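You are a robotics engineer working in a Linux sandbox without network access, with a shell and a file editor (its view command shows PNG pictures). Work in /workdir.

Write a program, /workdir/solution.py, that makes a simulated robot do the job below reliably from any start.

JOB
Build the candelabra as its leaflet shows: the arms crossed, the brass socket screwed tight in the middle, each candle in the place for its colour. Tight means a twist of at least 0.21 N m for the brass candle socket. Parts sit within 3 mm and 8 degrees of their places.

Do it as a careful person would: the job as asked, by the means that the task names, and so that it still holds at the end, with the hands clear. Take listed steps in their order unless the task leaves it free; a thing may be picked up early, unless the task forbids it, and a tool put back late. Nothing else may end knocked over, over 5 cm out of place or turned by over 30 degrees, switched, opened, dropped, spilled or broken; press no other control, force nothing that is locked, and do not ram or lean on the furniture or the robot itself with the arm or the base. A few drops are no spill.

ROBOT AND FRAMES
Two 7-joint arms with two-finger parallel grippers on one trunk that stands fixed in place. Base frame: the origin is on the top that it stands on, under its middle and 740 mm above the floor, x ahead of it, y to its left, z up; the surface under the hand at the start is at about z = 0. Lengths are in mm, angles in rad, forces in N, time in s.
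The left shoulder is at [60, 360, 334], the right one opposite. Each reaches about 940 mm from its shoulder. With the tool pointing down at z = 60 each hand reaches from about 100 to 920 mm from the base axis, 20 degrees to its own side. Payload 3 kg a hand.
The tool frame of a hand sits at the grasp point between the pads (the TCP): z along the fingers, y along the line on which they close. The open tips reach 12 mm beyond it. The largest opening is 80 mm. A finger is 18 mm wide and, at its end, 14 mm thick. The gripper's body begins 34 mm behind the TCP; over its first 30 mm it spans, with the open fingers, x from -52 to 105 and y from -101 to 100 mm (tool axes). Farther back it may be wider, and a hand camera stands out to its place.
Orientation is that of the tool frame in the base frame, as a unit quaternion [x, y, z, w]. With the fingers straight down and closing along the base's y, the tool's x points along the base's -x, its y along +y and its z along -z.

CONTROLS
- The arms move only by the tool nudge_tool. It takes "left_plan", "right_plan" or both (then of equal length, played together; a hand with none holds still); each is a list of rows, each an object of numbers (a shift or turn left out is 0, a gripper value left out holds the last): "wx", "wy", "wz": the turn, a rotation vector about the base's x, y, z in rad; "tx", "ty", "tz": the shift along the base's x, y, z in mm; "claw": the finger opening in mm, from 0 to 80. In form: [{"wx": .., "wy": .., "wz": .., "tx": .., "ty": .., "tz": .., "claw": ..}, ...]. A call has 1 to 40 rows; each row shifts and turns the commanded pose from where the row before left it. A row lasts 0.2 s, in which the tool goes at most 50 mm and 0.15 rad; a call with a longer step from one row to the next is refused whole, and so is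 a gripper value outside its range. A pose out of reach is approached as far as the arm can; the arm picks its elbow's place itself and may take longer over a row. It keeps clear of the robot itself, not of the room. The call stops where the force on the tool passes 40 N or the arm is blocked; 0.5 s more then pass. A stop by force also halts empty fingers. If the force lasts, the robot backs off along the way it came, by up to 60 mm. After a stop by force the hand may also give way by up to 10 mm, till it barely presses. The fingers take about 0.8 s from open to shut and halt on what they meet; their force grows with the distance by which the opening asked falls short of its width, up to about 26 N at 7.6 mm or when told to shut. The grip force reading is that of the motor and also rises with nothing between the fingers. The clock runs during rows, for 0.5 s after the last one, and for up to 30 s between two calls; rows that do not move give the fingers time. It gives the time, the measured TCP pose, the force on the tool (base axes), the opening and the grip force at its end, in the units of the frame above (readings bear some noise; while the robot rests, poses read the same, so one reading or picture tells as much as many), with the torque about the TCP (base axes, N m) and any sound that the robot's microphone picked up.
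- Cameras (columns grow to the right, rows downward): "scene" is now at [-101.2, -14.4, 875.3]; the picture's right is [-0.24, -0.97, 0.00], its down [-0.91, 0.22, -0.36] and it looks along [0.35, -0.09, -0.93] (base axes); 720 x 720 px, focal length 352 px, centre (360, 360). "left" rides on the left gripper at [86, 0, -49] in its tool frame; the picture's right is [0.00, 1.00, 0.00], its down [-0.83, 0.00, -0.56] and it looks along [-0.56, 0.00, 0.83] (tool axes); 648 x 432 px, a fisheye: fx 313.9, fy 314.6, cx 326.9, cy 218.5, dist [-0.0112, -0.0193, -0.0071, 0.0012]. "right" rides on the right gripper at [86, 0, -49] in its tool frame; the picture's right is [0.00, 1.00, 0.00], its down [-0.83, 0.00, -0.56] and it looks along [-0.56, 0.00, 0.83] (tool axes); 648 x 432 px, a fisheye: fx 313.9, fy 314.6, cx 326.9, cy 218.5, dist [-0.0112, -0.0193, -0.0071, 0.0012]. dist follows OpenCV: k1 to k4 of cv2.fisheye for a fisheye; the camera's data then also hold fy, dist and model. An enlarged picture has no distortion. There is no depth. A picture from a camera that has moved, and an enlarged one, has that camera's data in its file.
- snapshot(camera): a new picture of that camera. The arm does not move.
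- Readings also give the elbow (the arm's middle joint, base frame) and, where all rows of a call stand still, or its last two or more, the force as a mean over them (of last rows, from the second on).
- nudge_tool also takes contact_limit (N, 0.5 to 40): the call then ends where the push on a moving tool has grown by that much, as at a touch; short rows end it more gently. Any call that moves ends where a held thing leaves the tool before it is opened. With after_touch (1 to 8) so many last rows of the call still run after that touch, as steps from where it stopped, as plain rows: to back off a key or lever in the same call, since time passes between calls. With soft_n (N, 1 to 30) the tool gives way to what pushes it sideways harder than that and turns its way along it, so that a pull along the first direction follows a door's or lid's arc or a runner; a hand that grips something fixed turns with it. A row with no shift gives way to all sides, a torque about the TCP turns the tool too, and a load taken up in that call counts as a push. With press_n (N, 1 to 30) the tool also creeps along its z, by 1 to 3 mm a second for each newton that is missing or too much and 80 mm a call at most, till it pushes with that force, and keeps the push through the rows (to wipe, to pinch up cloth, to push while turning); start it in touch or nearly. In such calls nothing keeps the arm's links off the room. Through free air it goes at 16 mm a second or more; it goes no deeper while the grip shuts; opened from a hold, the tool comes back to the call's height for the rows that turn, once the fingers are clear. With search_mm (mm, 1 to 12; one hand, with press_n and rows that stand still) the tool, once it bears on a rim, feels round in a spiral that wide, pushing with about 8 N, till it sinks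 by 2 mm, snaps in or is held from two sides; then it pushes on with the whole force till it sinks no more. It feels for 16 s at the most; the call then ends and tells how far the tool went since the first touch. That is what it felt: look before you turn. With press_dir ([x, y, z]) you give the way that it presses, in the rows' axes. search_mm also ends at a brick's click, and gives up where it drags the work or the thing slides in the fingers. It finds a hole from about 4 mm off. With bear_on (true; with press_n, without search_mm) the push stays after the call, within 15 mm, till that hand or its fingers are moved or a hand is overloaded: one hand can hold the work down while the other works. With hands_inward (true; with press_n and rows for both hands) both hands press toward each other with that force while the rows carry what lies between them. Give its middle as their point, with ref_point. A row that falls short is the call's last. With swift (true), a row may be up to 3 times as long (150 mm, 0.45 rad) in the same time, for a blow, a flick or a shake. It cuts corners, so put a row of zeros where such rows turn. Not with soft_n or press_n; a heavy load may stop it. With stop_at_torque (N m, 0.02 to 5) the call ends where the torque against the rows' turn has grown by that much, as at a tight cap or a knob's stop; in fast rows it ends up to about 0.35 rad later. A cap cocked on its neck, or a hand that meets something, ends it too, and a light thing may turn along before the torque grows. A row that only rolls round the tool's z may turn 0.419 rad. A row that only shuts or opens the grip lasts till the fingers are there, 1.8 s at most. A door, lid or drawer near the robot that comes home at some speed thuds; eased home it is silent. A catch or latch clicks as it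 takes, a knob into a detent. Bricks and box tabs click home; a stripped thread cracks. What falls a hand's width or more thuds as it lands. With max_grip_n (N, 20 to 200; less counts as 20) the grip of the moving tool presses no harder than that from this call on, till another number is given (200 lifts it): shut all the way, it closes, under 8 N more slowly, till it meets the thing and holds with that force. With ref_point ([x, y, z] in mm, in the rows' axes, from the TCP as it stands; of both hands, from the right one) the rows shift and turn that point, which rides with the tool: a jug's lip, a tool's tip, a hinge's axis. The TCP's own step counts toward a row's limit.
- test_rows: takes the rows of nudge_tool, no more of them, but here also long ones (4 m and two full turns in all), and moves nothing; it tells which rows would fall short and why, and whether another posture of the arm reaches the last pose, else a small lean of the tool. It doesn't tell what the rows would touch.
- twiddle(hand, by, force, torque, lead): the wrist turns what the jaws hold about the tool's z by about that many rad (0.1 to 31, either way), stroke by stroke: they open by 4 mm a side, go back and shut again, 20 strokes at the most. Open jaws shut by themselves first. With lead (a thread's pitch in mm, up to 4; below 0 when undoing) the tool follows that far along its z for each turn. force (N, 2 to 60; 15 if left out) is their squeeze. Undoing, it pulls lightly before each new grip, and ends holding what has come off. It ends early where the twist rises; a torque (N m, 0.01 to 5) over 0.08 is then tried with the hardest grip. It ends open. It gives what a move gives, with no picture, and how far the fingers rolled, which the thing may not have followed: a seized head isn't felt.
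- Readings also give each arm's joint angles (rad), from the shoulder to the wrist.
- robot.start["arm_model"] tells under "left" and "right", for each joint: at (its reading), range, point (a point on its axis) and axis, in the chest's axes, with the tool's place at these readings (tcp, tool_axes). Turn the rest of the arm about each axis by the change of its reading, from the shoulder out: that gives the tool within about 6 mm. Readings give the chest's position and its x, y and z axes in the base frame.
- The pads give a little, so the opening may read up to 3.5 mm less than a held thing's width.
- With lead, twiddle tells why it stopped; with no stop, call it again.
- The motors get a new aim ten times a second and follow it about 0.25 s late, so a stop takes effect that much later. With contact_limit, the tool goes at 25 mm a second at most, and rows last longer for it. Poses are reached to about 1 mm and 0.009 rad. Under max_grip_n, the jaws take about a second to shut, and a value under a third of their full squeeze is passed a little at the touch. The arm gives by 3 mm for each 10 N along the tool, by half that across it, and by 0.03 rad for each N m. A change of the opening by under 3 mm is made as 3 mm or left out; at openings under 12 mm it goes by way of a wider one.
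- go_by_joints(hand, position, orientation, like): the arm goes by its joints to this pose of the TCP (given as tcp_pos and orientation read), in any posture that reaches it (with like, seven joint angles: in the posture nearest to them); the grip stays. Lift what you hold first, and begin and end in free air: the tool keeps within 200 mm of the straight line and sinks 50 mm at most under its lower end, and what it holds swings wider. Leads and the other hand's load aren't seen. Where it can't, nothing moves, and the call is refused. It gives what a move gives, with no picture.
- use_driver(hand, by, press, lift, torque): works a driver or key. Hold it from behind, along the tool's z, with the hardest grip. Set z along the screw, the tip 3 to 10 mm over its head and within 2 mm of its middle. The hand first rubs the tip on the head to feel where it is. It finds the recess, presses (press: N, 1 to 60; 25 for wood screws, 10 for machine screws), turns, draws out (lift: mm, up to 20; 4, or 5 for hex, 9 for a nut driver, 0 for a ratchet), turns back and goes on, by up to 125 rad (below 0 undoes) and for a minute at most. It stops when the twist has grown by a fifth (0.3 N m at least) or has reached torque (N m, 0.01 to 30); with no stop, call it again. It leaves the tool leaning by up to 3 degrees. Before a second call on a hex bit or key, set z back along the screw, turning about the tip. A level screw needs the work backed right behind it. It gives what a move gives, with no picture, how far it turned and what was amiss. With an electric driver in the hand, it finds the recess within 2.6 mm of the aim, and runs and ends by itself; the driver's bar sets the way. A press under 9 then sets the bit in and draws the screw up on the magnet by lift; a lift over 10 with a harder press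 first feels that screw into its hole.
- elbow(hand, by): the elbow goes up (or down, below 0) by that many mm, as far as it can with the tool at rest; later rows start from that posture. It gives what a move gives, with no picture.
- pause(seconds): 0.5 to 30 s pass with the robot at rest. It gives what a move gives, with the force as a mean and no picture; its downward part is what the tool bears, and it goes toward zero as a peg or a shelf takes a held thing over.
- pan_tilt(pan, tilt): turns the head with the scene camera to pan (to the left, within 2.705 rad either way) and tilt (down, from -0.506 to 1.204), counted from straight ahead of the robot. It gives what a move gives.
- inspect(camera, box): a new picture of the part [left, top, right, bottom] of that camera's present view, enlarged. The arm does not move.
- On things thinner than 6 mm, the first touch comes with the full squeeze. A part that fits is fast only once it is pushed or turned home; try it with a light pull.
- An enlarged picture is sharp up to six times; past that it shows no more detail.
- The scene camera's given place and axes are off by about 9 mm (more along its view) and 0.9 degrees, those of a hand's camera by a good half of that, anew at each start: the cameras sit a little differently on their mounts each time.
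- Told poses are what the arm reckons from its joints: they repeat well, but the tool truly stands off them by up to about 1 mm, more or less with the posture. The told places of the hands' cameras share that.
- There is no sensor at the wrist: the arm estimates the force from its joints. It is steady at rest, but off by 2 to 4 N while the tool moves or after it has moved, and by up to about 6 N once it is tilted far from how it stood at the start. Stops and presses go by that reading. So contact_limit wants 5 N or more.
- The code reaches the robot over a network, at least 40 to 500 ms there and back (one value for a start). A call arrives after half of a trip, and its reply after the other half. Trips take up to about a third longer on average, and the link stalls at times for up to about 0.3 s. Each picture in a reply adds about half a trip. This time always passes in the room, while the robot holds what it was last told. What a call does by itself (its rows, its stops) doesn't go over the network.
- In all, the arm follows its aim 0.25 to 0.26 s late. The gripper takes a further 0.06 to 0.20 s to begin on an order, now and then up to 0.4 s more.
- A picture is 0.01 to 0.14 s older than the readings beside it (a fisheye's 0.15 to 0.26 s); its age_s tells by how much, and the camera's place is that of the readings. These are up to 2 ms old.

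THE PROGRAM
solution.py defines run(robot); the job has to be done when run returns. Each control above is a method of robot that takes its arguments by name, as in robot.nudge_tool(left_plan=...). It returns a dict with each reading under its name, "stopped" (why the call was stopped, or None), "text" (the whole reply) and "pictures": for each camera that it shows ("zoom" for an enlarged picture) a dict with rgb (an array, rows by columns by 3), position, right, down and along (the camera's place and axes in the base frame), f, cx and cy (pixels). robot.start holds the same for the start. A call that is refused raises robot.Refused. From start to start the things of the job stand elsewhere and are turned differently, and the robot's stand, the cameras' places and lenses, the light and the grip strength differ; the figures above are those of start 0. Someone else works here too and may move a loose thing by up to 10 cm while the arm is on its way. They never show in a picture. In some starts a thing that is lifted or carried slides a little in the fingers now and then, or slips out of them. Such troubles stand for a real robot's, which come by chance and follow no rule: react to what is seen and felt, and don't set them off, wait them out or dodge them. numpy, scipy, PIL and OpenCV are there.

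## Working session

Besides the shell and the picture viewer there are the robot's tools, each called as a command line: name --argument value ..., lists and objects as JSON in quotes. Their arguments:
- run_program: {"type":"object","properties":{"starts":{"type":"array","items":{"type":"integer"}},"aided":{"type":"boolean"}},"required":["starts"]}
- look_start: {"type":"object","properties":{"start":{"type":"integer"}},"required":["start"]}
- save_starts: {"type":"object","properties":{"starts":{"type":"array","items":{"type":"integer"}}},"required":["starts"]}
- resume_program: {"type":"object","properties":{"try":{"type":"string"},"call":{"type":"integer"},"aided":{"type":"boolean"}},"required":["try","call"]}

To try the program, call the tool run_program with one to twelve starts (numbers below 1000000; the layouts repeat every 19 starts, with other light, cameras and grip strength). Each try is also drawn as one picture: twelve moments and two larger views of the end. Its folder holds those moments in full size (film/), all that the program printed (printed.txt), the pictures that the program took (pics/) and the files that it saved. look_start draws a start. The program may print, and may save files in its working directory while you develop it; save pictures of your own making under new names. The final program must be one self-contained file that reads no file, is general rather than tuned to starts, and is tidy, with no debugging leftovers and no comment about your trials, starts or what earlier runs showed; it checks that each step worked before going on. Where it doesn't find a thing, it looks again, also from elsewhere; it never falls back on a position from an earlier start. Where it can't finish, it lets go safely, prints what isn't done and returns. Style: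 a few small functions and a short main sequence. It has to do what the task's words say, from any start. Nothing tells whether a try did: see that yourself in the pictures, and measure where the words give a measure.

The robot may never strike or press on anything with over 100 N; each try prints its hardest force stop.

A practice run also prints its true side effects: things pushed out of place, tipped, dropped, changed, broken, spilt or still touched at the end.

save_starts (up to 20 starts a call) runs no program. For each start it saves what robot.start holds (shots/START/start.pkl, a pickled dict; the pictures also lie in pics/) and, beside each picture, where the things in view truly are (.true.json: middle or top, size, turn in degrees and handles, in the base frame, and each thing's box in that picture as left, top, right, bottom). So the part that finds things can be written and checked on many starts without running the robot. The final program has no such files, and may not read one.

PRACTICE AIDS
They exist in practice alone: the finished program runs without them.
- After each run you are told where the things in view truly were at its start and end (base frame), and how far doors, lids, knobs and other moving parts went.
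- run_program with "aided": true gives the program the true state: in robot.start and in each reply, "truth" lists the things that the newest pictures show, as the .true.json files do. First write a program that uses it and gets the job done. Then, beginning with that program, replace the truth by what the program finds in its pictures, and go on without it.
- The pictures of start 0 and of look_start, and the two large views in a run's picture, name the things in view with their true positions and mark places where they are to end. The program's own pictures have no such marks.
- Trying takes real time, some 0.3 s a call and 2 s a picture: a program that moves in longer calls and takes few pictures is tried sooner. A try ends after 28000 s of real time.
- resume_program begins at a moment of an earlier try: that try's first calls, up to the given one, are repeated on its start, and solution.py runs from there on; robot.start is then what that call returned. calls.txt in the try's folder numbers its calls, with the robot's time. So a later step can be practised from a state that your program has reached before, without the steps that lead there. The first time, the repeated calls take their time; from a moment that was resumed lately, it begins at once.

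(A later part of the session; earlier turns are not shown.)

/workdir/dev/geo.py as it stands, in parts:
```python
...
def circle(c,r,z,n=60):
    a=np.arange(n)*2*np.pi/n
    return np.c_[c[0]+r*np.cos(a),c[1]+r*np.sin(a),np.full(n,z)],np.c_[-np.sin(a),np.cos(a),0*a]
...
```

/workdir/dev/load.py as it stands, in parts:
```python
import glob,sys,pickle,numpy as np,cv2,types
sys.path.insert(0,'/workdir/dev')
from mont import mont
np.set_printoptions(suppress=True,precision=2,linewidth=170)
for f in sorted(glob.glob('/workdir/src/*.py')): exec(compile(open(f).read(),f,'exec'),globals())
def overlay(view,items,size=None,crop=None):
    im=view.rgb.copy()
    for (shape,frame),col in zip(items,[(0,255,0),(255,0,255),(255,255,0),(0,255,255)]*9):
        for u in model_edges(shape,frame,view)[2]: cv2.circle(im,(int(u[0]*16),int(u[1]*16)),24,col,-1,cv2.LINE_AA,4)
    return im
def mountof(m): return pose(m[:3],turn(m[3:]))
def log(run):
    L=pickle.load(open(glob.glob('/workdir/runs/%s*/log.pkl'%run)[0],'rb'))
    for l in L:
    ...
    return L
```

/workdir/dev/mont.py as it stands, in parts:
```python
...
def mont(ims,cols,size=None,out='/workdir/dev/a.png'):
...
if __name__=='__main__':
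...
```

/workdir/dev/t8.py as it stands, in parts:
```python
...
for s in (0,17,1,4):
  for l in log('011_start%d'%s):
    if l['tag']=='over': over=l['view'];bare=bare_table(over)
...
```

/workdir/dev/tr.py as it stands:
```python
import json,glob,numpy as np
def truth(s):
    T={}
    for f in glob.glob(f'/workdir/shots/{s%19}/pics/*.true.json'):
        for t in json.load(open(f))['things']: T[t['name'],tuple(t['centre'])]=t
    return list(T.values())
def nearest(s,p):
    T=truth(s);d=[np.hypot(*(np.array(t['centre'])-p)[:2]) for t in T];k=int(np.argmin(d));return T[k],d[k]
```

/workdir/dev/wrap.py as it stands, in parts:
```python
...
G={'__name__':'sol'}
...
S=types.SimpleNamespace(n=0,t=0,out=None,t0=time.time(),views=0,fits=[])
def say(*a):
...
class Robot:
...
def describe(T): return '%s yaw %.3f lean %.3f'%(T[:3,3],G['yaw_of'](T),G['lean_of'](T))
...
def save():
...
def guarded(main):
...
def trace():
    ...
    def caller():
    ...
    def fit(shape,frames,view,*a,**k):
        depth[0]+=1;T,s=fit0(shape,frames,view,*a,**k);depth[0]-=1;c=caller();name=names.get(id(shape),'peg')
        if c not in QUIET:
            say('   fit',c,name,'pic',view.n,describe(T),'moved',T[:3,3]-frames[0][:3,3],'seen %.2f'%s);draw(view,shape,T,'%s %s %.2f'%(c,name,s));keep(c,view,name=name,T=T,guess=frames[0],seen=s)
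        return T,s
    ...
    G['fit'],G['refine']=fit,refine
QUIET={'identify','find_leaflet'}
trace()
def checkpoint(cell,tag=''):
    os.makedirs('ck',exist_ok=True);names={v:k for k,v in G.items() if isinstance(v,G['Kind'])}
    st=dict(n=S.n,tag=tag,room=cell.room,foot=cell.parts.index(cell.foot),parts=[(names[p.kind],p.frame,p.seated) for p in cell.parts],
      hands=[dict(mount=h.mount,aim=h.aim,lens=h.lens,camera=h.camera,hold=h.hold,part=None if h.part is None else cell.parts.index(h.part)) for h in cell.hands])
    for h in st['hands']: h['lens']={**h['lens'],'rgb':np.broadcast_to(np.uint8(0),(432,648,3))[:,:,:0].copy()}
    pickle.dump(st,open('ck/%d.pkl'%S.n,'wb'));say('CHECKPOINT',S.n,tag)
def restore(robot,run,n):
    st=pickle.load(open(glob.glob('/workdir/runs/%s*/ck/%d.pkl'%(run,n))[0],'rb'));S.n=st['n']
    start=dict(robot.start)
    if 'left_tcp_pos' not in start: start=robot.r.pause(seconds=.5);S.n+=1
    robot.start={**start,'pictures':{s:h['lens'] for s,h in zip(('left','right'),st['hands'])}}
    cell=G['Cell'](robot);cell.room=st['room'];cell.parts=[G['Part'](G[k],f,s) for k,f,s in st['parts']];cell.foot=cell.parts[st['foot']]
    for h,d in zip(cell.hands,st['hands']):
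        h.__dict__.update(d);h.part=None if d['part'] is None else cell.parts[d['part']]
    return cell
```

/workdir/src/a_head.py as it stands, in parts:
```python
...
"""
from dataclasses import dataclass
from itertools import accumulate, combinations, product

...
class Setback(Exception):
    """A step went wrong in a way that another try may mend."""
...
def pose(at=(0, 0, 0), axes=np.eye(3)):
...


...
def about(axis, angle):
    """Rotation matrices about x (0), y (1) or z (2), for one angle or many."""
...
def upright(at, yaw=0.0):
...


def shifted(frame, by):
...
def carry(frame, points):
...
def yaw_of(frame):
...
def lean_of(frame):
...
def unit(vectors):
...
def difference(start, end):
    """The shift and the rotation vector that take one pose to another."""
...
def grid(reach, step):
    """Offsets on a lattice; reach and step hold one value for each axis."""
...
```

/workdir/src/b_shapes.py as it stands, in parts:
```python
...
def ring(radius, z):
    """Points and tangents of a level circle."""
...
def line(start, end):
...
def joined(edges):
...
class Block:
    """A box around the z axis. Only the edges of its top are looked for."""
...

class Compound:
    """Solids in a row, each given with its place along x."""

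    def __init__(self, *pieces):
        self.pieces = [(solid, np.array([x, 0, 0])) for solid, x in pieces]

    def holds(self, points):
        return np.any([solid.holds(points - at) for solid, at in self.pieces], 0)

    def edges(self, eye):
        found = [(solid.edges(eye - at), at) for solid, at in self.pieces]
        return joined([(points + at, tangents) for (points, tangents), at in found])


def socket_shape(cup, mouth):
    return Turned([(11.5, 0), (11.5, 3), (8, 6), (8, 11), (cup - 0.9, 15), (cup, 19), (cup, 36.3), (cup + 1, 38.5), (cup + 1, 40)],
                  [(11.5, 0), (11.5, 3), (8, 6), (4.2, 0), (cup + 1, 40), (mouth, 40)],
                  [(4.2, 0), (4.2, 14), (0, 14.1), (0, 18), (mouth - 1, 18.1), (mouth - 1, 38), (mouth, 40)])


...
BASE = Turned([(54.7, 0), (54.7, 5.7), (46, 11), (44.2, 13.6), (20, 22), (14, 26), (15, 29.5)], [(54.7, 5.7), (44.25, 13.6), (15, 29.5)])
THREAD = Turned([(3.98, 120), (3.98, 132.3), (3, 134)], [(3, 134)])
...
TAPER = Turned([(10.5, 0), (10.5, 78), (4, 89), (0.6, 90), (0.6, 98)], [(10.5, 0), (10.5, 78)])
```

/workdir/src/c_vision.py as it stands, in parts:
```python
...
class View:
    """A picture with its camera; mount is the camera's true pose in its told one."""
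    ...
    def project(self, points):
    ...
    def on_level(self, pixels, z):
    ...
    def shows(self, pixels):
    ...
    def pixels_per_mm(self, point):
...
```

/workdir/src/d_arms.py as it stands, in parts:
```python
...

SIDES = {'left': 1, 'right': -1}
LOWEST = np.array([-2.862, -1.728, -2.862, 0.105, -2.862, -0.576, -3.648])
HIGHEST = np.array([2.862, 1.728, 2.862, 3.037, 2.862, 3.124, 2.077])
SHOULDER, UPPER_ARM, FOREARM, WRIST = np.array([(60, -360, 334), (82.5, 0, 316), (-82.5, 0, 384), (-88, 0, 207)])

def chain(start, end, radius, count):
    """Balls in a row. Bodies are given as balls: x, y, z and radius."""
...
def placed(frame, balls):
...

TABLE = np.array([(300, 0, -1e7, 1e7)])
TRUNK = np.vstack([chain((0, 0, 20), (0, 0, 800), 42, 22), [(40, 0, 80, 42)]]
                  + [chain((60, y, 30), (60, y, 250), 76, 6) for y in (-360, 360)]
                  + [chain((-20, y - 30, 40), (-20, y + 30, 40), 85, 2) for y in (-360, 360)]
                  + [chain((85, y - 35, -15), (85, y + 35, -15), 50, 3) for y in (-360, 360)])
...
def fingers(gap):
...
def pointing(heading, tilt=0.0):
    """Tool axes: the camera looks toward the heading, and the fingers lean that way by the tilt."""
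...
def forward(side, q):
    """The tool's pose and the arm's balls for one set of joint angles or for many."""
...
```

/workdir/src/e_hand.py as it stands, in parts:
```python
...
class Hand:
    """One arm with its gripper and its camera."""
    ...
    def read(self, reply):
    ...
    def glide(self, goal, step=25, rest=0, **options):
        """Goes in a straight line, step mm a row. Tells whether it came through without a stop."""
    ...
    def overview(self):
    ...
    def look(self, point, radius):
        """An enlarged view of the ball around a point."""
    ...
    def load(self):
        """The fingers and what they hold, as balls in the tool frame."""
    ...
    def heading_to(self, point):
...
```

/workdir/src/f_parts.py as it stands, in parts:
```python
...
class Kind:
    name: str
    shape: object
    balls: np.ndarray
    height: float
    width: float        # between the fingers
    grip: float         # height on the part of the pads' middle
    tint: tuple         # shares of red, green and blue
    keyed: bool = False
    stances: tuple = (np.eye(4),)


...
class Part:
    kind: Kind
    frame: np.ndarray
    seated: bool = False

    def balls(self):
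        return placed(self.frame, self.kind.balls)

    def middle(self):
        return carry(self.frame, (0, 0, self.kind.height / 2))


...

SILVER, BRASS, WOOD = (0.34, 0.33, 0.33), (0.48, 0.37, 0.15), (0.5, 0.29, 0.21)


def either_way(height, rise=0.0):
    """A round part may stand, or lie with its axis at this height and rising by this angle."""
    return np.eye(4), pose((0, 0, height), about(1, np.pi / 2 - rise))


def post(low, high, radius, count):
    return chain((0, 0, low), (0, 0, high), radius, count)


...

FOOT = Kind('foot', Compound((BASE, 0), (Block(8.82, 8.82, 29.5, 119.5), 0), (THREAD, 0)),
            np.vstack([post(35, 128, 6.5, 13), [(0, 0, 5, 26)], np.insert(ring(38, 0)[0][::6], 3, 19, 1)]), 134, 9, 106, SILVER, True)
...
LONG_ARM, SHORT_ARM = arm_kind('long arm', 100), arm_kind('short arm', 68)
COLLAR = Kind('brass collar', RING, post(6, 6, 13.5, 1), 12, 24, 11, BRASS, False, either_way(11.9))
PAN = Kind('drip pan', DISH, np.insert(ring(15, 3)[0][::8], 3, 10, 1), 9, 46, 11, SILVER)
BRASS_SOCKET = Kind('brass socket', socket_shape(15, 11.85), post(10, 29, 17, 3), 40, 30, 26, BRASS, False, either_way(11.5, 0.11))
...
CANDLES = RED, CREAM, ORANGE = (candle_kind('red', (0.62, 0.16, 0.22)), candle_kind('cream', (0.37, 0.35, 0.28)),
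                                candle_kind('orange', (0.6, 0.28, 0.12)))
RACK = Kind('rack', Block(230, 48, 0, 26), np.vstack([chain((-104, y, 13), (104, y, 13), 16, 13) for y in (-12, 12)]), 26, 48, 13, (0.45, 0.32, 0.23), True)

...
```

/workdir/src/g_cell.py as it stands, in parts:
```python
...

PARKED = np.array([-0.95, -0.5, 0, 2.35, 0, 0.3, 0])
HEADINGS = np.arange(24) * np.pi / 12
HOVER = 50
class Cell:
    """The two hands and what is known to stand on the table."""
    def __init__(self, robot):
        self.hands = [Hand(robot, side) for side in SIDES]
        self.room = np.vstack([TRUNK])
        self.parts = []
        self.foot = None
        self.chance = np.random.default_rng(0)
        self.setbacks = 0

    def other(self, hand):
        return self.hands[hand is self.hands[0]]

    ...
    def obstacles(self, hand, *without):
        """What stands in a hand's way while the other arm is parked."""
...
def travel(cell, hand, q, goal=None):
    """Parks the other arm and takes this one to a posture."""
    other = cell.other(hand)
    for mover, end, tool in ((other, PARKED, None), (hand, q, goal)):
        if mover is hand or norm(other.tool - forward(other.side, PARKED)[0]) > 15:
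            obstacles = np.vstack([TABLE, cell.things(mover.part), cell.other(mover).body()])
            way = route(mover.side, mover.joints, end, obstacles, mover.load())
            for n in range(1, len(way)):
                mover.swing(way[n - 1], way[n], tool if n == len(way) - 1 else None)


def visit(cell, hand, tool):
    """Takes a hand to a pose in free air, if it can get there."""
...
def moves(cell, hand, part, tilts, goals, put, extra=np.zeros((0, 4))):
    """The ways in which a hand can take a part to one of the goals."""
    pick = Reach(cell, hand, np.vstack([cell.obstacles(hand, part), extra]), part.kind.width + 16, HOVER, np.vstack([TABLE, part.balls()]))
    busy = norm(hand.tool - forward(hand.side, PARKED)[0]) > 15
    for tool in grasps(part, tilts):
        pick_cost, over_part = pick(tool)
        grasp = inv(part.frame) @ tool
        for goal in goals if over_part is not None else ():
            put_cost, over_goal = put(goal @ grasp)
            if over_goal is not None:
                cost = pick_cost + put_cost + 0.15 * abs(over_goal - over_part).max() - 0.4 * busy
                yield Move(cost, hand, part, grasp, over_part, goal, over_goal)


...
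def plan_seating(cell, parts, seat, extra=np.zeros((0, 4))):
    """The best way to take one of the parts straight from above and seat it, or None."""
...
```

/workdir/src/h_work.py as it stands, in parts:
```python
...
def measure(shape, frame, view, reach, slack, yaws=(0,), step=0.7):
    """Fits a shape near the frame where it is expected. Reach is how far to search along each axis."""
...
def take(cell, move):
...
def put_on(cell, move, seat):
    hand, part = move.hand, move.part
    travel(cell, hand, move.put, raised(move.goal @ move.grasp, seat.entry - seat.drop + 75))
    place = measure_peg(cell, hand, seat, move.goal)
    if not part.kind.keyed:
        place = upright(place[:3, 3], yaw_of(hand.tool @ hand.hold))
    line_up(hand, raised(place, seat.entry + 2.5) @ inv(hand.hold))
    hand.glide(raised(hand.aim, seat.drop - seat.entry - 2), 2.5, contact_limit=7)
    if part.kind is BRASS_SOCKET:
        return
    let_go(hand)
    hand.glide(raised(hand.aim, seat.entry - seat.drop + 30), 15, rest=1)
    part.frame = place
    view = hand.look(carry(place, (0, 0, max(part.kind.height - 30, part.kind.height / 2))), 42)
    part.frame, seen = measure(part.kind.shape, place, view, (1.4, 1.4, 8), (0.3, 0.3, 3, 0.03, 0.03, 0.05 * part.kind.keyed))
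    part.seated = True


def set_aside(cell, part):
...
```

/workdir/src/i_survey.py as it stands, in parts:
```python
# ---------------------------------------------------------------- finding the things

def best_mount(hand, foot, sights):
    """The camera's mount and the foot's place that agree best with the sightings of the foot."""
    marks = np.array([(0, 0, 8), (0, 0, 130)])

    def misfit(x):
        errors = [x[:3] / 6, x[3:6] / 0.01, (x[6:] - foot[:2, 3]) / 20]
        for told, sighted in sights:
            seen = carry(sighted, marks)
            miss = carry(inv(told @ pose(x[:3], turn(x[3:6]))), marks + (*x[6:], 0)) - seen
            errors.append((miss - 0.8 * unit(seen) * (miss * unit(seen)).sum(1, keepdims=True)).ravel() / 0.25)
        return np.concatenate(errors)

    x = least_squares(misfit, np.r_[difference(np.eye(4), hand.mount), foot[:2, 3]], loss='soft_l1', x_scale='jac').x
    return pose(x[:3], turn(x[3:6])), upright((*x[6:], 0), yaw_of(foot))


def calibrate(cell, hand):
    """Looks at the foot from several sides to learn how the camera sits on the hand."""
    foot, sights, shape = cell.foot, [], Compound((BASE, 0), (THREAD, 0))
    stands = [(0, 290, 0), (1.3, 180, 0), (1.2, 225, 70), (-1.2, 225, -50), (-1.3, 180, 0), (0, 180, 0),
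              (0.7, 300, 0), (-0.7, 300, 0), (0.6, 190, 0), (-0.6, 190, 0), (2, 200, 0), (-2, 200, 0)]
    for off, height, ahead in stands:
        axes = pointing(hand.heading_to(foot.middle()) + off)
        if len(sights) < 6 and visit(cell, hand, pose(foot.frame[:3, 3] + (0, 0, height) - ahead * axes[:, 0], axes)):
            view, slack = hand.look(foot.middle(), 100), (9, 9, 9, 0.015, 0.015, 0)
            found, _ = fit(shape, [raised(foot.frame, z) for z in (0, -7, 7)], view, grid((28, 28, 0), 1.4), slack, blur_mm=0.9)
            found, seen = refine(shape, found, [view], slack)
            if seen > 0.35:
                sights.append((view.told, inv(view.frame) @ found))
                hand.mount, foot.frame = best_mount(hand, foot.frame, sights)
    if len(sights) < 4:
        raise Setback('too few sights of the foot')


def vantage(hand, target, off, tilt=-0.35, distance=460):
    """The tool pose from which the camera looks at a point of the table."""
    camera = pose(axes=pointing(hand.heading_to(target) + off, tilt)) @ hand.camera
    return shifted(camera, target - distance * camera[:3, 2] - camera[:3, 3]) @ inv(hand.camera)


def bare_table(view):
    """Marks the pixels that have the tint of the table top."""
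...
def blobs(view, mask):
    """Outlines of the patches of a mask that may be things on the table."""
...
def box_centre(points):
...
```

View /workdir/dev/a.png

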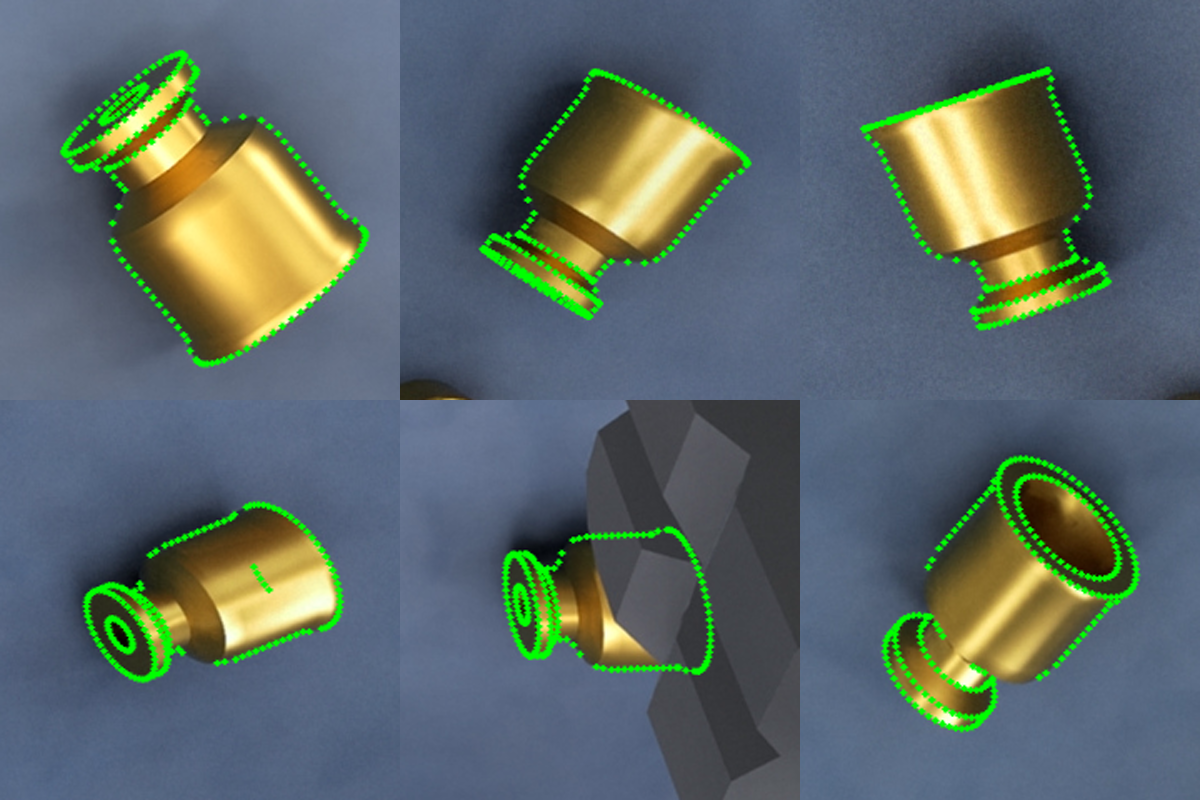

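```bash
cd /workdir; python - <<'E'
p='src/f_parts.py';s=open(p).read()
a=s.index("def either_way");b=s.index("def post(")
s=s[:a]+s[b:]
import re
s=re.sub(r", False, either_way\([^)]*\)","",s)
s=s.replace("    stances: tuple = (np.eye(4),)\n","")
open(p,'w').write(s)
p='src/b_shapes.py';s=open(p).read()
s=s.replace("[(11.5, 0), (11.5, 3), (8, 6), (4.2, 0), (cup + 1, 40), (mouth, 40)]","[(11.5, 0), (11.5, 3), (8, 6), (4.2, 0), (cup - 0.9, 15), (cup + 1, 40), (mouth, 40)]")
open(p,'w').write(s)
E
cd dev; cat > t9.py <<'E'
from load import *
from tr import *
ims=[]
for s in (0,17,1,4):
  O=[l for l in log('011_start%d'%s) if l['tag']=='over' and l['side']=='right'];obs=[]
  for l in O:
    v=l['view']
    for b in blobs(v,~bare_table(v)):
        c=box_centre(b);p=v.on_level(c,7);t,d=nearest(s,p)
        if d<20 and t['name'] in('drip pan','brass collar','round wooden bead'): obs.append((l['pic'],c,np.array(t['centre'])+(0,0,2*(t['name']=='drip pan'))))
  r=least_squares(lambda x:np.concatenate([View(p,mountof(x)).project(X)-c for p,c,X in obs]+[x[:3]/10,x[3:]*50]),np.zeros(6),loss='soft_l1',x_scale='jac');M=mountof(r.x)
  print(s,r.x*[1,1,1,1e3,1e3,1e3],r.fun.std());np.save('mR%d.npy'%s,M)
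  for l in O[:1]:
    v=View(l['pic'],M)
    # rectify on a leaning plane
    g=np.stack(np.meshgrid(np.arange(-750,150,1.),np.arange(720,350,-1.)),-1);P=np.dstack([g[...,1],g[...,0],0*g[...,0]])
    im=cv2.remap(v.rgb,v.project(P).astype(np.float32),None,cv2.INTER_CUBIC)
    for x in range(350,720,50): cv2.line(im,(0,720-x),(15,720-x),(0,255,0));cv2.putText(im,str(x),(16,725-x),0,.4,(0,255,0))
    for y in range(-750,150,50): cv2.line(im,(y+750,355),(y+750,370),(0,255,0));cv2.putText(im,str(y),(y+735,350),0,.35,(0,255,0))
    ims.append(im)
mont(ims,2)
E
python t9.py
```

```text
0 [  2.24  -2.16   2.59  -0.65  -5.74 -10.88] 0.2874288080282511
17 [-1.91  6.25  0.26  4.16 -6.85 -6.23] 0.35202003269583776
1 [ 4.14 -3.75  9.95 -3.15  1.42 -1.56] 0.7575247157113657
4 [ 0.44 -3.36 -2.93  1.04  0.76 14.56] 0.3484743170354149
```

View /workdir/dev/a.png

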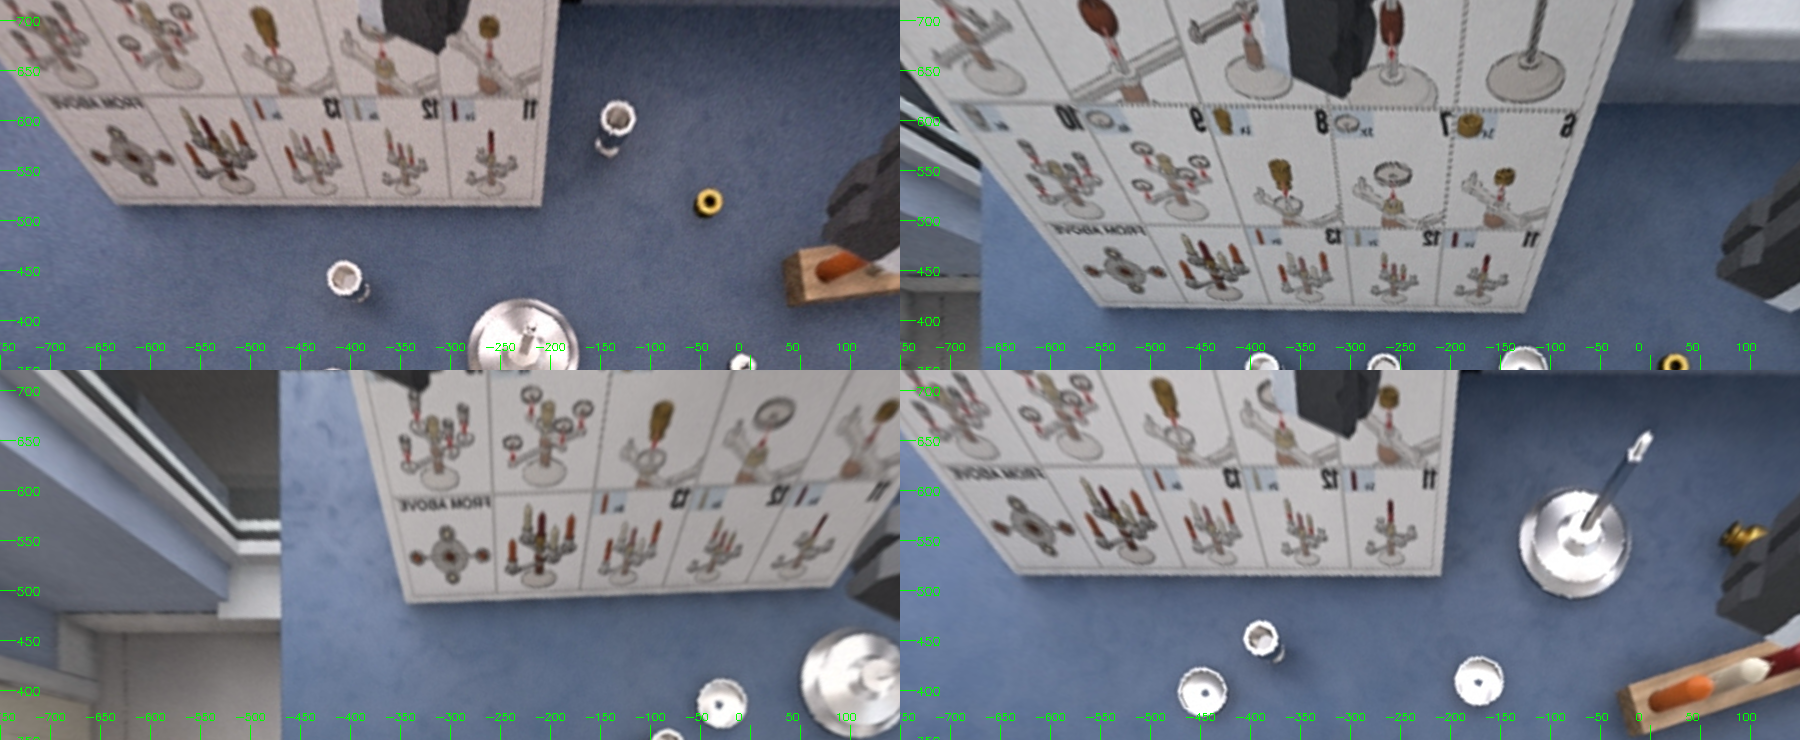

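```bash
cd /workdir; python - <<'E'
p='src/b_shapes.py';s=open(p).read()
s=s.replace('''class Compound:''','''class Sheet:
    """A leaning sheet that stands on the y axis. Its bottom edge and the lower part of its sides are looked for."""

    def __init__(self, width, slant):
        left = np.array([0, width / 2, 0])
        self.lines = joined([line(left, 0 * left), line(-left, 0 * left), line(left, left + slant / 2), line(-left, slant / 2 - left)])

    def holds(self, points):
        return np.zeros(points.shape[:-1], bool)

    def edges(self, eye):
        return self.lines


class Compound:''')
s+='''STEM = Compound((Block(8.82, 8.82, 29.5, 119.5), 0), (THREAD, 0))
SLANT = np.array([102, 0, 279])
LEAFLET = Sheet(425, SLANT)
'''
open(p,'w').write(s)
p='src/f_parts.py';s=open(p).read()
s=s.replace("Compound((BASE, 0), (Block(8.82, 8.82, 29.5, 119.5), 0), (THREAD, 0))","Compound((BASE, 0), (STEM, 0))")
s=s.replace("(0.34, 0.33, 0.33), (0.48, 0.37, 0.15), (0.5, 0.29, 0.21)","(0.34, 0.33, 0.33), (0.44, 0.36, 0.2), (0.47, 0.29, 0.24)").replace("(0.45, 0.32, 0.23)","(0.42, 0.32, 0.26)")
s=s.replace("    seated: bool = False\n","    seat: object = None\n")
open(p,'w').write(s)
p='src/i_survey.py';s=open(p).read()
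head=s[:s.index("def vantage")]
cal=head[head.index("def best_mount"):]
open('src/j_calibrate.py','w').write("# ---------------------------------------------------------------- calibrating the cameras\n\n"+cal.rstrip()+"\n")
open(p,'w').write('''# ---------------------------------------------------------------- finding the things

def tints(view):
    rgb = cv2.GaussianBlur(view.rgb.astype(np.float32), (0, 0), 0.8) + 3
    return rgb / rgb.sum(2, keepdims=True)


def bare_table(view):
    """Marks the pixels that have the tint of the table top."""
    pixels, tint = view.project(grid((130, 400, 0), 10) + (270, 0, 0)), tints(view)
    x, y = pixels[view.shows(pixels)].astype(int).T
    return norm(tint - np.median(tint[y, x], 0), axis=2) < 0.075


def tint_within(view, polygon):
    """The tint of what stands out from the table inside an outline."""
    inside = cv2.fillConvexPoly(np.zeros(view.rgb.shape[:2], np.uint8), polygon.astype(np.int32), 1) > 0
    thing = inside & ~bare_table(view)
    return np.median(tints(view)[thing if thing.sum() > 0.2 * inside.sum() else inside], 0)


def hull(pixels):
    return cv2.convexHull(pixels.astype(np.float32))[:, 0]


def outline(view, kind, frame):
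    return hull(view.project(carry(frame, kind.shape.edges(carry(inv(frame), view.eye))[0])))


def box_centre(points):
    return (points.min(0) + points.max(0)) / 2


def paint(mask, view, balls, value):
    for ball in balls:
        radius = ball[3] * view.pixels_per_mm(ball[:3])
        cv2.circle(mask, tuple(map(int, view.project(ball[:3]))), int(radius + 1), value, -1)


def blobs(cell, hand, view):
    """Outlines of what stands on the table, well in view, and is not known yet."""
    mask = (~bare_table(view)).astype(np.uint8)
    for part in cell.parts:
        paint(mask, view, part.balls() + (0, 0, 0, 3), 0)
    paint(mask, view, placed(view.told @ inv(hand.camera), np.vstack([fingers(hand.gap), PALM[:13]])) + (0, 0, 0, 2), 1)
    count, labels = cv2.connectedComponents(cv2.morphologyEx(mask, cv2.MORPH_CLOSE, np.ones((3, 3))))
    for label in range(1, count):
        pixels = np.argwhere(labels == label)[:, ::-1]
        points = view.on_level(hull(pixels), 15)
        steep = unit(view.eye - box_centre(points))[2] > 0.76
        if len(pixels) > 50 and view.shows(pixels).all() and steep and cdist(points, points).max() < 380:
            yield hull(pixels)


def stances(kind):
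    """The poses about the origin in which a kind of part can rest on the table."""
    size = np.ptp(kind.balls[:, :3], axis=0).max() + kind.width
    yield [upright((0, 0, 0), yaw) for yaw in (np.arange(0, np.pi, 5 / size) if kind.keyed and kind is not FOOT else [0])]
    if not kind.keyed and kind is not PAN:
        lying = pose((-kind.height / 2, 0, kind.width / 2), about(1, np.pi / 2))
        yield [upright((0, 0, 0), yaw) @ lying for yaw in np.arange(0, 2 * np.pi, 9 / size)]


def guesses(view, blob, kind):
    """The poses of a kind of part in which its outline is much like the blob."""
    rated, level, area = [], min(kind.height / 2, 30), cv2.contourArea(blob)
    middle = view.on_level(box_centre(blob), level)
    for frames in stances(kind):
        for frame in frames:
            frame = shifted(frame, middle * (1, 1, 0))
            shape = outline(view, kind, frame)
            if not 0.3 < area / cv2.contourArea(shape) < 3.5:
                break
            common = cv2.intersectConvexConvex(blob, shape + box_centre(blob) - box_centre(shape))[0]
            rated.append((common / (area + cv2.contourArea(shape) - common),
                          shifted(frame, middle - view.on_level(box_centre(shape), level))))
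    best = max([likeness for likeness, _ in rated] + [0.5])
    return [frame for likeness, frame in rated if likeness > best - 0.15]


def identify(hand, overview, blob, kinds):
    """Enlarges a blob and tells which part it is, if any."""
    points, tint = overview.on_level(blob, 15), tint_within(overview, blob)
    size = cdist(points, points).max()
    view, best, part, reach = None, 0.33, None, 10 + 0.06 * size
    for kind in kinds:
        unlike = norm(tint - kind.tint)
        frames = guesses(overview, blob, kind) if unlike < 0.13 else []
        if frames:
            view = view or hand.look(box_centre(points), size / 2 + 20)
            frame, seen = fit(kind.shape, frames, view, grid((reach, reach, 0), reach / 11), (3, 3, 4, 0, 0, 0.1), blur_mm=reach / 15)
            if seen - 2 * unlike > best:
                level = kind.width / 2 * (lean_of(frame) > 1)
                best, part = seen - 2 * unlike, Part(kind, pose(view.on_level(view.project(frame[:3, 3]), level), frame[:3, :3]))
    return part


def candles_in(rack, view):
    """Tells the candles in the rack's holes by the tints at their tops."""
    for x in np.arange(-2, 3) * 46:
        frame = rack.frame @ pose((x, 0, 5))
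        tint = tint_within(view, hull(view.project(carry(frame, ring(6, 80)[0]))))
        kind = min(CANDLES, key=lambda kind: norm(tint - kind.tint))
        _, seen = measure(TAPER, frame, view, (1.4, 1.4, 0), (1, 1, 1, 0, 0, 0))
        yield Part(kind, frame), tint, seen


def find_leaflet(view):
    """The pose of the leaflet's bottom edge, or None."""
    frames = [upright(at + (480, 0, 0), yaw) for at in grid((120, 480, 0), 60) for yaw in (-0.05, 0, 0.05)]
    frames = [frame for frame in frames if view.shows(view.project(carry(frame, LEAFLET.lines[0][:60]))).all()]
    if frames:
        frame, seen = fit(LEAFLET, frames, view, grid((32, 32, 0), 4), (10, 10, 5, 0, 0.1, 0.05), blur_mm=3)
        return frame, seen
''')
E
cd dev; cat > t10.py <<'E'
from load import *
from tr import *
import time
ims=[]
for s in (0,17,1,4):
  for l in log('011_start%d'%s):
    if l['tag']!='over' or l['side']!='right': continue
    for M in (np.eye(4),np.load('mR%d.npy'%s)):
        v=View(l['pic'],M);t=time.time();r=find_leaflet(v)
        if r: print(s,l['k'],r[0][:3,3],difference(np.eye(4),r[0])[3:]*1000,'%.2f'%r[1],'%.1fs'%(time.time()-t))
    if r and l['k']==0: ims.append(overlay(v,[(LEAFLET,r[0]),(Sheet(425,2*SLANT),r[0])]))
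mont(ims,2)
E
python t10.py
```

```text
0 0 [ 516.01 -422.73   -3.25] [-0.04 -6.8  -8.08] 0.63 1.4s
0 0 [ 516.27 -422.27   -2.31] [ 0.01 -6.59  4.72] 0.64 1.6s
0 1 [ 512.4  -423.38    3.17] [  8.14 180.43   5.63] 0.78 1.0s
0 1 [ 514.73 -421.52    3.79] [  4.39 174.67  14.78] 0.77 1.1s
0 2 [ 516.72 -419.82    2.42] [ -0.14 183.59 -13.18] 0.82 1.3s
0 2 [ 511.59 -421.59    3.25] [  0.02 178.47   1.98] 0.66 1.2s
17 0 [ 403.93 -335.12   -2.12] [  0.79 174.53   7.98] 0.84 1.7s
17 0 [ 410.28 -338.16    1.19] [  0.11 178.09  14.64] 0.82 1.7s
17 1 [ 400.46 -334.94    3.51] [  0.2  174.13   8.17] 0.68 1.0s
17 1 [ 404.96 -330.95   11.7 ] [  4.31 177.17  20.24] 0.70 1.0s
17 2 [ 410.43 -329.5     0.78] [  0.09 172.25   6.99] 0.89 1.4s
17 2 [ 411.58 -335.75   -0.88] [ -0.   177.35  14.07] 0.89 1.3s
1 0 [ 496.69 -136.37   11.07] [ -3.99 165.07 -43.88] 0.82 1.7s
1 0 [ 489.31 -128.77   13.51] [ -3.11 148.7  -41.9 ] 0.68 1.8s
1 1 [ 500.58 -135.43   13.07] [ -4.17 169.19 -45.9 ] 0.82 1.1s
1 1 [ 496.04 -132.34    3.52] [ -4.16 170.05 -47.02] 0.83 1.0s
1 2 [ 493.17 -134.33   11.07] [ -0.57 173.86 -43.12] 0.87 1.2s
1 2 [ 499.23 -120.9    -5.7 ] [ -3.58 171.58 -43.18] 0.90 1.1s
4 0 [ 521.8  -418.96    0.58] [ -0.06 171.43  19.45] 0.85 1.6s
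4 0 [ 517.1  -422.8    -4.02] [ 0.03 -9.11  2.91] 0.63 1.6s
4 1 [ 522.11 -413.6     1.62] [  0.06 183.52  22.82] 0.81 0.9s
4 1 [ 515.9  -421.93    1.15] [ -0.01 187.11   6.4 ] 0.82 0.9s
4 2 [ 515.29 -423.34    2.24] [  4.06 158.33  23.04] 0.67 1.1s
4 2 [ 516.23 -419.11   -0.7 ] [  0.01 173.     2.4 ] 0.86 1.1s
```

View /workdir/dev/a.png

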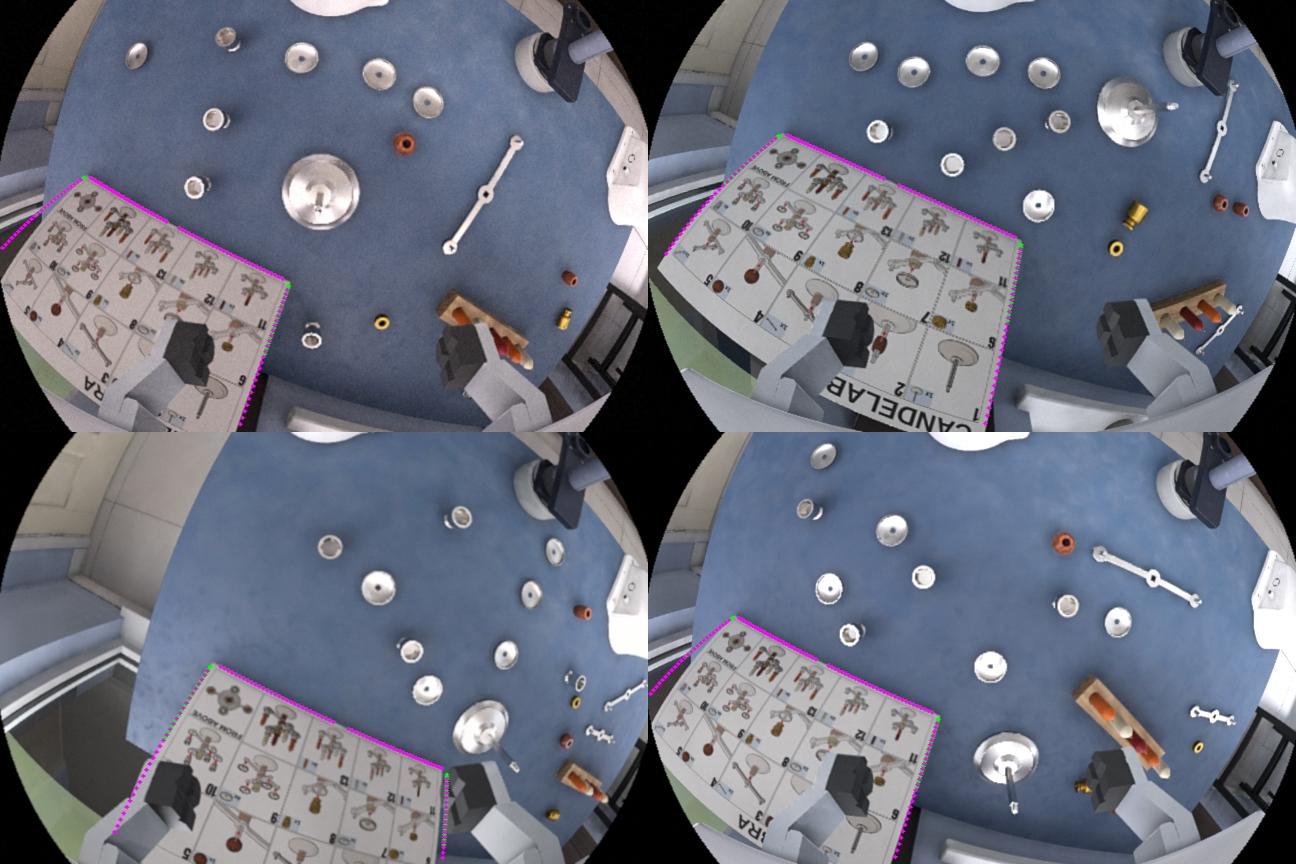

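```bash
cd /workdir; python - <<'E'
p='src/b_shapes.py';s=open(p).read()
s=s.replace("SLANT = np.array([102, 0, 279])","SLANT = np.array([160, 0, 277])")
open(p,'w').write(s)

p='src/i_survey.py';s=open(p).read()
a=s.index("def candles_in")
s=s[:a]+'''def candles_in(rack, view):
    """Tells the candles in the rack's holes by the tints at their tops."""
    for x in np.arange(-2, 3) * 46:
        frame = rack.frame @ pose((x, 0, 5))
        tint = tint_within(view, hull(view.project(carry(frame, ring(7, 80)[0]))))
        kind = min(CANDLES, key=lambda kind: norm(tint - kind.tint))
        yield Part(kind, frame)


def scan(cell, hand):
    """Adds the parts that the hand's camera shows and that are still missing."""
    view = hand.overview()
    for blob in list(blobs(cell, hand, view)):
        part = identify(hand, view, blob, KINDS if cell.foot else [FOOT])
        for part in [part, *candles_in(part, view)] if part and part.kind is RACK else [part]:
            if part and part.kind in cell.missing():
                cell.parts.append(part)


def vantages(cell, targets):
    """Takes the hands in turn to poses from which they look down on the targets."""
    for off, hand in product((0, 1.1, -1.1), sorted(cell.hands, key=Hand.parked)):
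        for target in targets(hand):
            camera = pose(axes=pointing(hand.heading_to(target) + off, -0.35)) @ hand.camera
            if visit(cell, hand, pose(target - 460 * camera[:3, 2], camera[:3, :3]) @ inv(hand.camera)):
                yield hand


def whole_table(hand):
    return np.array([(400, 200, 0), (330, 500, 0), (180, 130, 0), (500, 60, 0)]) * (1, SIDES[hand.side], 1)


def survey(cell, wanted):
    """Looks over the table till none of the wanted kinds is missing."""
    for hand in vantages(cell, whole_table):
        scan(cell, hand)
        if not set(wanted) & set(cell.missing()):
            return
    raise Setback('could not find: ' + ', '.join(kind.name for kind in cell.missing() if kind in wanted))


def find_leaflet(cell):
    """Finds the leaflet, which leans toward the wall, and makes both obstacles."""
    frames = [upright(at + (480, 0, 0), yaw) for at in grid((120, 480, 0), 60) for yaw in (-0.05, 0, 0.05)]
    for hand in vantages(cell, whole_table):
        view = hand.overview()
        shown = [frame for frame in frames if view.shows(view.project(carry(frame, LEAFLET.lines[0][:60]))).all()]
        frame, seen = fit(LEAFLET, shown or frames, view, grid((32, 32, 0), 4), (10, 10, 1, 0, 0.02, 0.05), blur_mm=3)
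        if seen > 0.7:
            face = [(14, y, -8) + share * SLANT for y in np.linspace(-198, 198, 16) for share in np.linspace(0.05, 0.97, 12)]
            wall = (frame[0, 3] + 175 + FAR, 0, 0, FAR)
            cell.room = np.vstack([TRUNK, wall, placed(frame, np.insert(face, 3, 20, 1))])
            return
    raise Setback('could not find the leaflet')


def track_foot(cell):
    """Finds the foot anew near where it stood."""
    foot = cell.foot
    for hand in vantages(cell, lambda hand: [foot.frame[:3, 3]]):
        frame, seen = measure(BASE, foot.frame, hand.look(foot.frame[:3, 3], 190), (115, 115, 0), (3, 3, 4, 0, 0, 0), step=2.2)
        if seen > 0.3:
            return cell.put_foot(frame)
    raise Setback('could not find the foot')


def orient_foot(cell):
    """Measures how the foot is turned, by its square stem or by the arm on it."""
    foot, armed = cell.foot, STEPS[1] in [part.seat for part in cell.parts]
    shape, place, radius = (LONG_ARM.shape, STEPS[1].place, 120) if armed else (STEM, np.eye(4), 18)
    top = max(part.balls()[:, 2].max() for part in cell.parts if part.seat or part is foot)
    for off, hand in product((0, 0.8, -0.8, 1.6, -1.6), sorted(cell.hands, key=Hand.parked)):
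        if visit(cell, hand, pose(foot.frame[:3, 3] + (0, 0, top + 55), pointing(hand.heading_to(foot.middle()) + off))):
            view = hand.look(carry(foot.frame, (0, 0, 70 if armed else 125)), radius)
            frame, seen = measure(shape, foot.frame @ place, view, (2.8, 2.8, 0), (1, 1, 0.5, 0, 0, 0.1),
                                  np.arange(-0.8, 0.8, 0.02 if armed else 0.1))
            if seen > 0.3:
                return cell.put_foot(frame)
    raise Setback('could not tell how the foot is turned')
'''
open(p,'w').write(s)

p='src/d_arms.py';s=open(p).read()
s=s.replace("TABLE = np.array([(300, 0, -1e7, 1e7)])","FAR = 1e7\nTABLE = np.array([(300, 0, -FAR, FAR)])")
s=s.replace("SHOULDER, UPPER_ARM,","PARKED = np.array([-0.95, -0.5, 0, 2.35, 0, 0.3, 0])\nSHOULDER, UPPER_ARM,",1)
open(p,'w').write(s)

p='src/e_hand.py';s=open(p).read()
s+='''
    def parked(self):
        return norm(self.tool - forward(self.side, PARKED)[0]) < 15
'''
open(p,'w').write(s)

p='src/g_cell.py';s=open(p).read()
s=s.replace("PARKED = np.array([-0.95, -0.5, 0, 2.35, 0, 0.3, 0])\n","")
s=s.replace("if mover is hand or norm(other.tool - forward(other.side, PARKED)[0]) > 15:","if mover is hand or not other.parked():")
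s=s.replace("    busy = norm(hand.tool - forward(hand.side, PARKED)[0]) > 15\n","").replace("- 0.4 * busy","+ 0.4 * hand.parked()")
s=s.replace('''        self.hands = [Hand(robot, side) for side in SIDES]
        self.room = np.vstack([TRUNK])
        self.parts = []
        self.foot = None
''','''        self.hands = [Hand(robot, side) for side in SIDES]
        self.room = np.vstack([TRUNK, chain((560, -760, 150), (560, 760, 150), 150, 28), (600 + FAR, 0, 0, FAR)])
        self.parts = []
''').replace('''    def other(self, hand):''','''    @property
    def foot(self):
        return next((part for part in self.parts if part.kind is FOOT), None)

    def put_foot(self, frame):
        """Notes where the foot stands, with all that is seated on it."""
        frame = upright(frame[:3, 3] * (1, 1, 0), yaw_of(frame))
        change = frame @ inv(self.foot.frame)
        for part in self.parts:
            if part.seat or part.kind is FOOT:
                part.frame = change @ part.frame

    def loose(self, kind):
        return [part for part in self.parts if part.kind is kind and not part.seat]

    def missing(self):
        needed = Counter([FOOT, RACK] + [seat.kind for seat in STEPS])
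        return list((needed - Counter(part.kind for part in self.parts)).elements())

    def other(self, hand):''')
open(p,'w').write(s)
p='src/a_head.py';s=open(p).read()
s=s.replace("from dataclasses","from collections import Counter\nfrom dataclasses").replace("accumulate, combinations, product","accumulate, product")
open(p,'w').write(s)
p='src/d_arms.py';s=open(p).read()
s=s.replace("SIDES = {'left': 1, 'right': -1}","SIDES = {'right': -1, 'left': 1}")
open(p,'w').write(s)
p='src/h_work.py';s=open(p).read()
s=s.replace("part.seated = True","part.seat = seat")
open(p,'w').write(s)
p='src/j_calibrate.py';s=open(p).read()
s=s.replace('''            if seen > 0.35:
                sights.append((view.told, inv(view.frame) @ found))
                hand.mount, foot.frame = best_mount(hand, foot.frame, sights)
''','''            if seen < 0.3 or sights[1:] and norm((found - foot.frame)[:2, 3]) > 6:
                raise Setback('the foot is not where it was')
            sights.append((view.told, inv(view.frame) @ found))
            hand.mount, foot.frame = best_mount(hand, foot.frame, sights)
''')
open(p,'w').write(s)
open('src/k_main.py','w').write('''# ---------------------------------------------------------------- the job

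def rise(cell):
    """Takes both hands up and back from where they start."""
    for hand in cell.hands:
        x, y, z = hand.aim[:3, 3]
        hand.glide(pose((min(x, 440), y, max(z, 400)), hand.aim[:3, :3]), 40)


def recover(cell):
    """Finds the foot again."""
    track_foot(cell)


def persist(cell, step, *arguments):
    """Does a step, and after a setback takes stock and tries again."""
    for tries_left in range(3, -1, -1):
        try:
            return step(cell, *arguments)
        except Setback as setback:
            print('Setback:', setback)
            if not tries_left:
                raise
            recover(cell)


def prepare(cell):
    rise(cell)
    find_leaflet(cell)
    survey(cell, [FOOT])
    for hand in sorted(cell.hands, key=Hand.parked):
        persist(cell, calibrate, hand)
    persist(cell, orient_foot)
    find_leaflet(cell)
    survey(cell, KINDS)
''')
p='dev/wrap.py';s=open(p).read()
s=s.replace("foot=cell.parts.index(cell.foot),","").replace("p.frame,p.seated)","p.frame,G['STEPS'].index(p.seat) if p.seat else None)").replace("G['Part'](G[k],f,s) for k,f,s in st['parts']];cell.foot=cell.parts[st['foot']]","G['Part'](G[k],f,None if s is None else G['STEPS'][s]) for k,f,s in st['parts']]")
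s=s.replace("zip(('left','right'),st['hands'])","zip(G['SIDES'],st['hands'])")
s=s.replace("QUIET={'identify','find_leaflet'}","""QUIET={'identify'}
def _identify(hand,overview,blob,kinds,f=G['identify']):
    p=f(hand,overview,blob,kinds);tint=G['tint_within'](overview,blob)
    say('   blob',overview.on_level(G['box_centre'](blob),15)[:2],tint,p and (p.kind.name,describe(p.frame),'%.2f'%S.best));S.best=0;return p
G['identify']=_identify;S.best=0
def _print(*a): say('PRINT',*a);print(*a)
G['print']=_print""").replace("c=caller();name=names.get(id(shape),'peg')\n        if c not","c=caller();name=names.get(id(shape),'peg');S.best=max(S.best,s) if c=='identify' else 0\n        if c not")
open(p,'w').write(s)
E
cat > solution.py <<'E'
import sys; sys.path.insert(0,'/workdir/dev')
import wrap; from wrap import say,keep,draw,describe,checkpoint,restore
globals().update({k:v for k,v in wrap.G.items() if not k.startswith('__')})
def main(robot):
    cell=Cell(robot)
    prepare(cell)
    for h in cell.hands: say('mount',difference(np.eye(4),h.mount)*[1,1,1,1e3,1e3,1e3],describe(cell.foot.frame))
    for p in cell.parts: say('PART',p.kind.name,describe(p.frame))
    for seat in STEPS[:7]:
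        checkpoint(cell,seat.kind.name)
        parts=cell.loose(seat.kind)
        if seat.kind is BRASS_SOCKET: set_aside(cell,parts[0]);checkpoint(cell,'stood up')
        move=plan_seating(cell,parts,seat)
        take(cell,move);put_on(cell,move,seat)
    checkpoint(cell,'screw')
run=wrap.guarded(main)
E
python -c "import solution"
```

```text
(no output)
```

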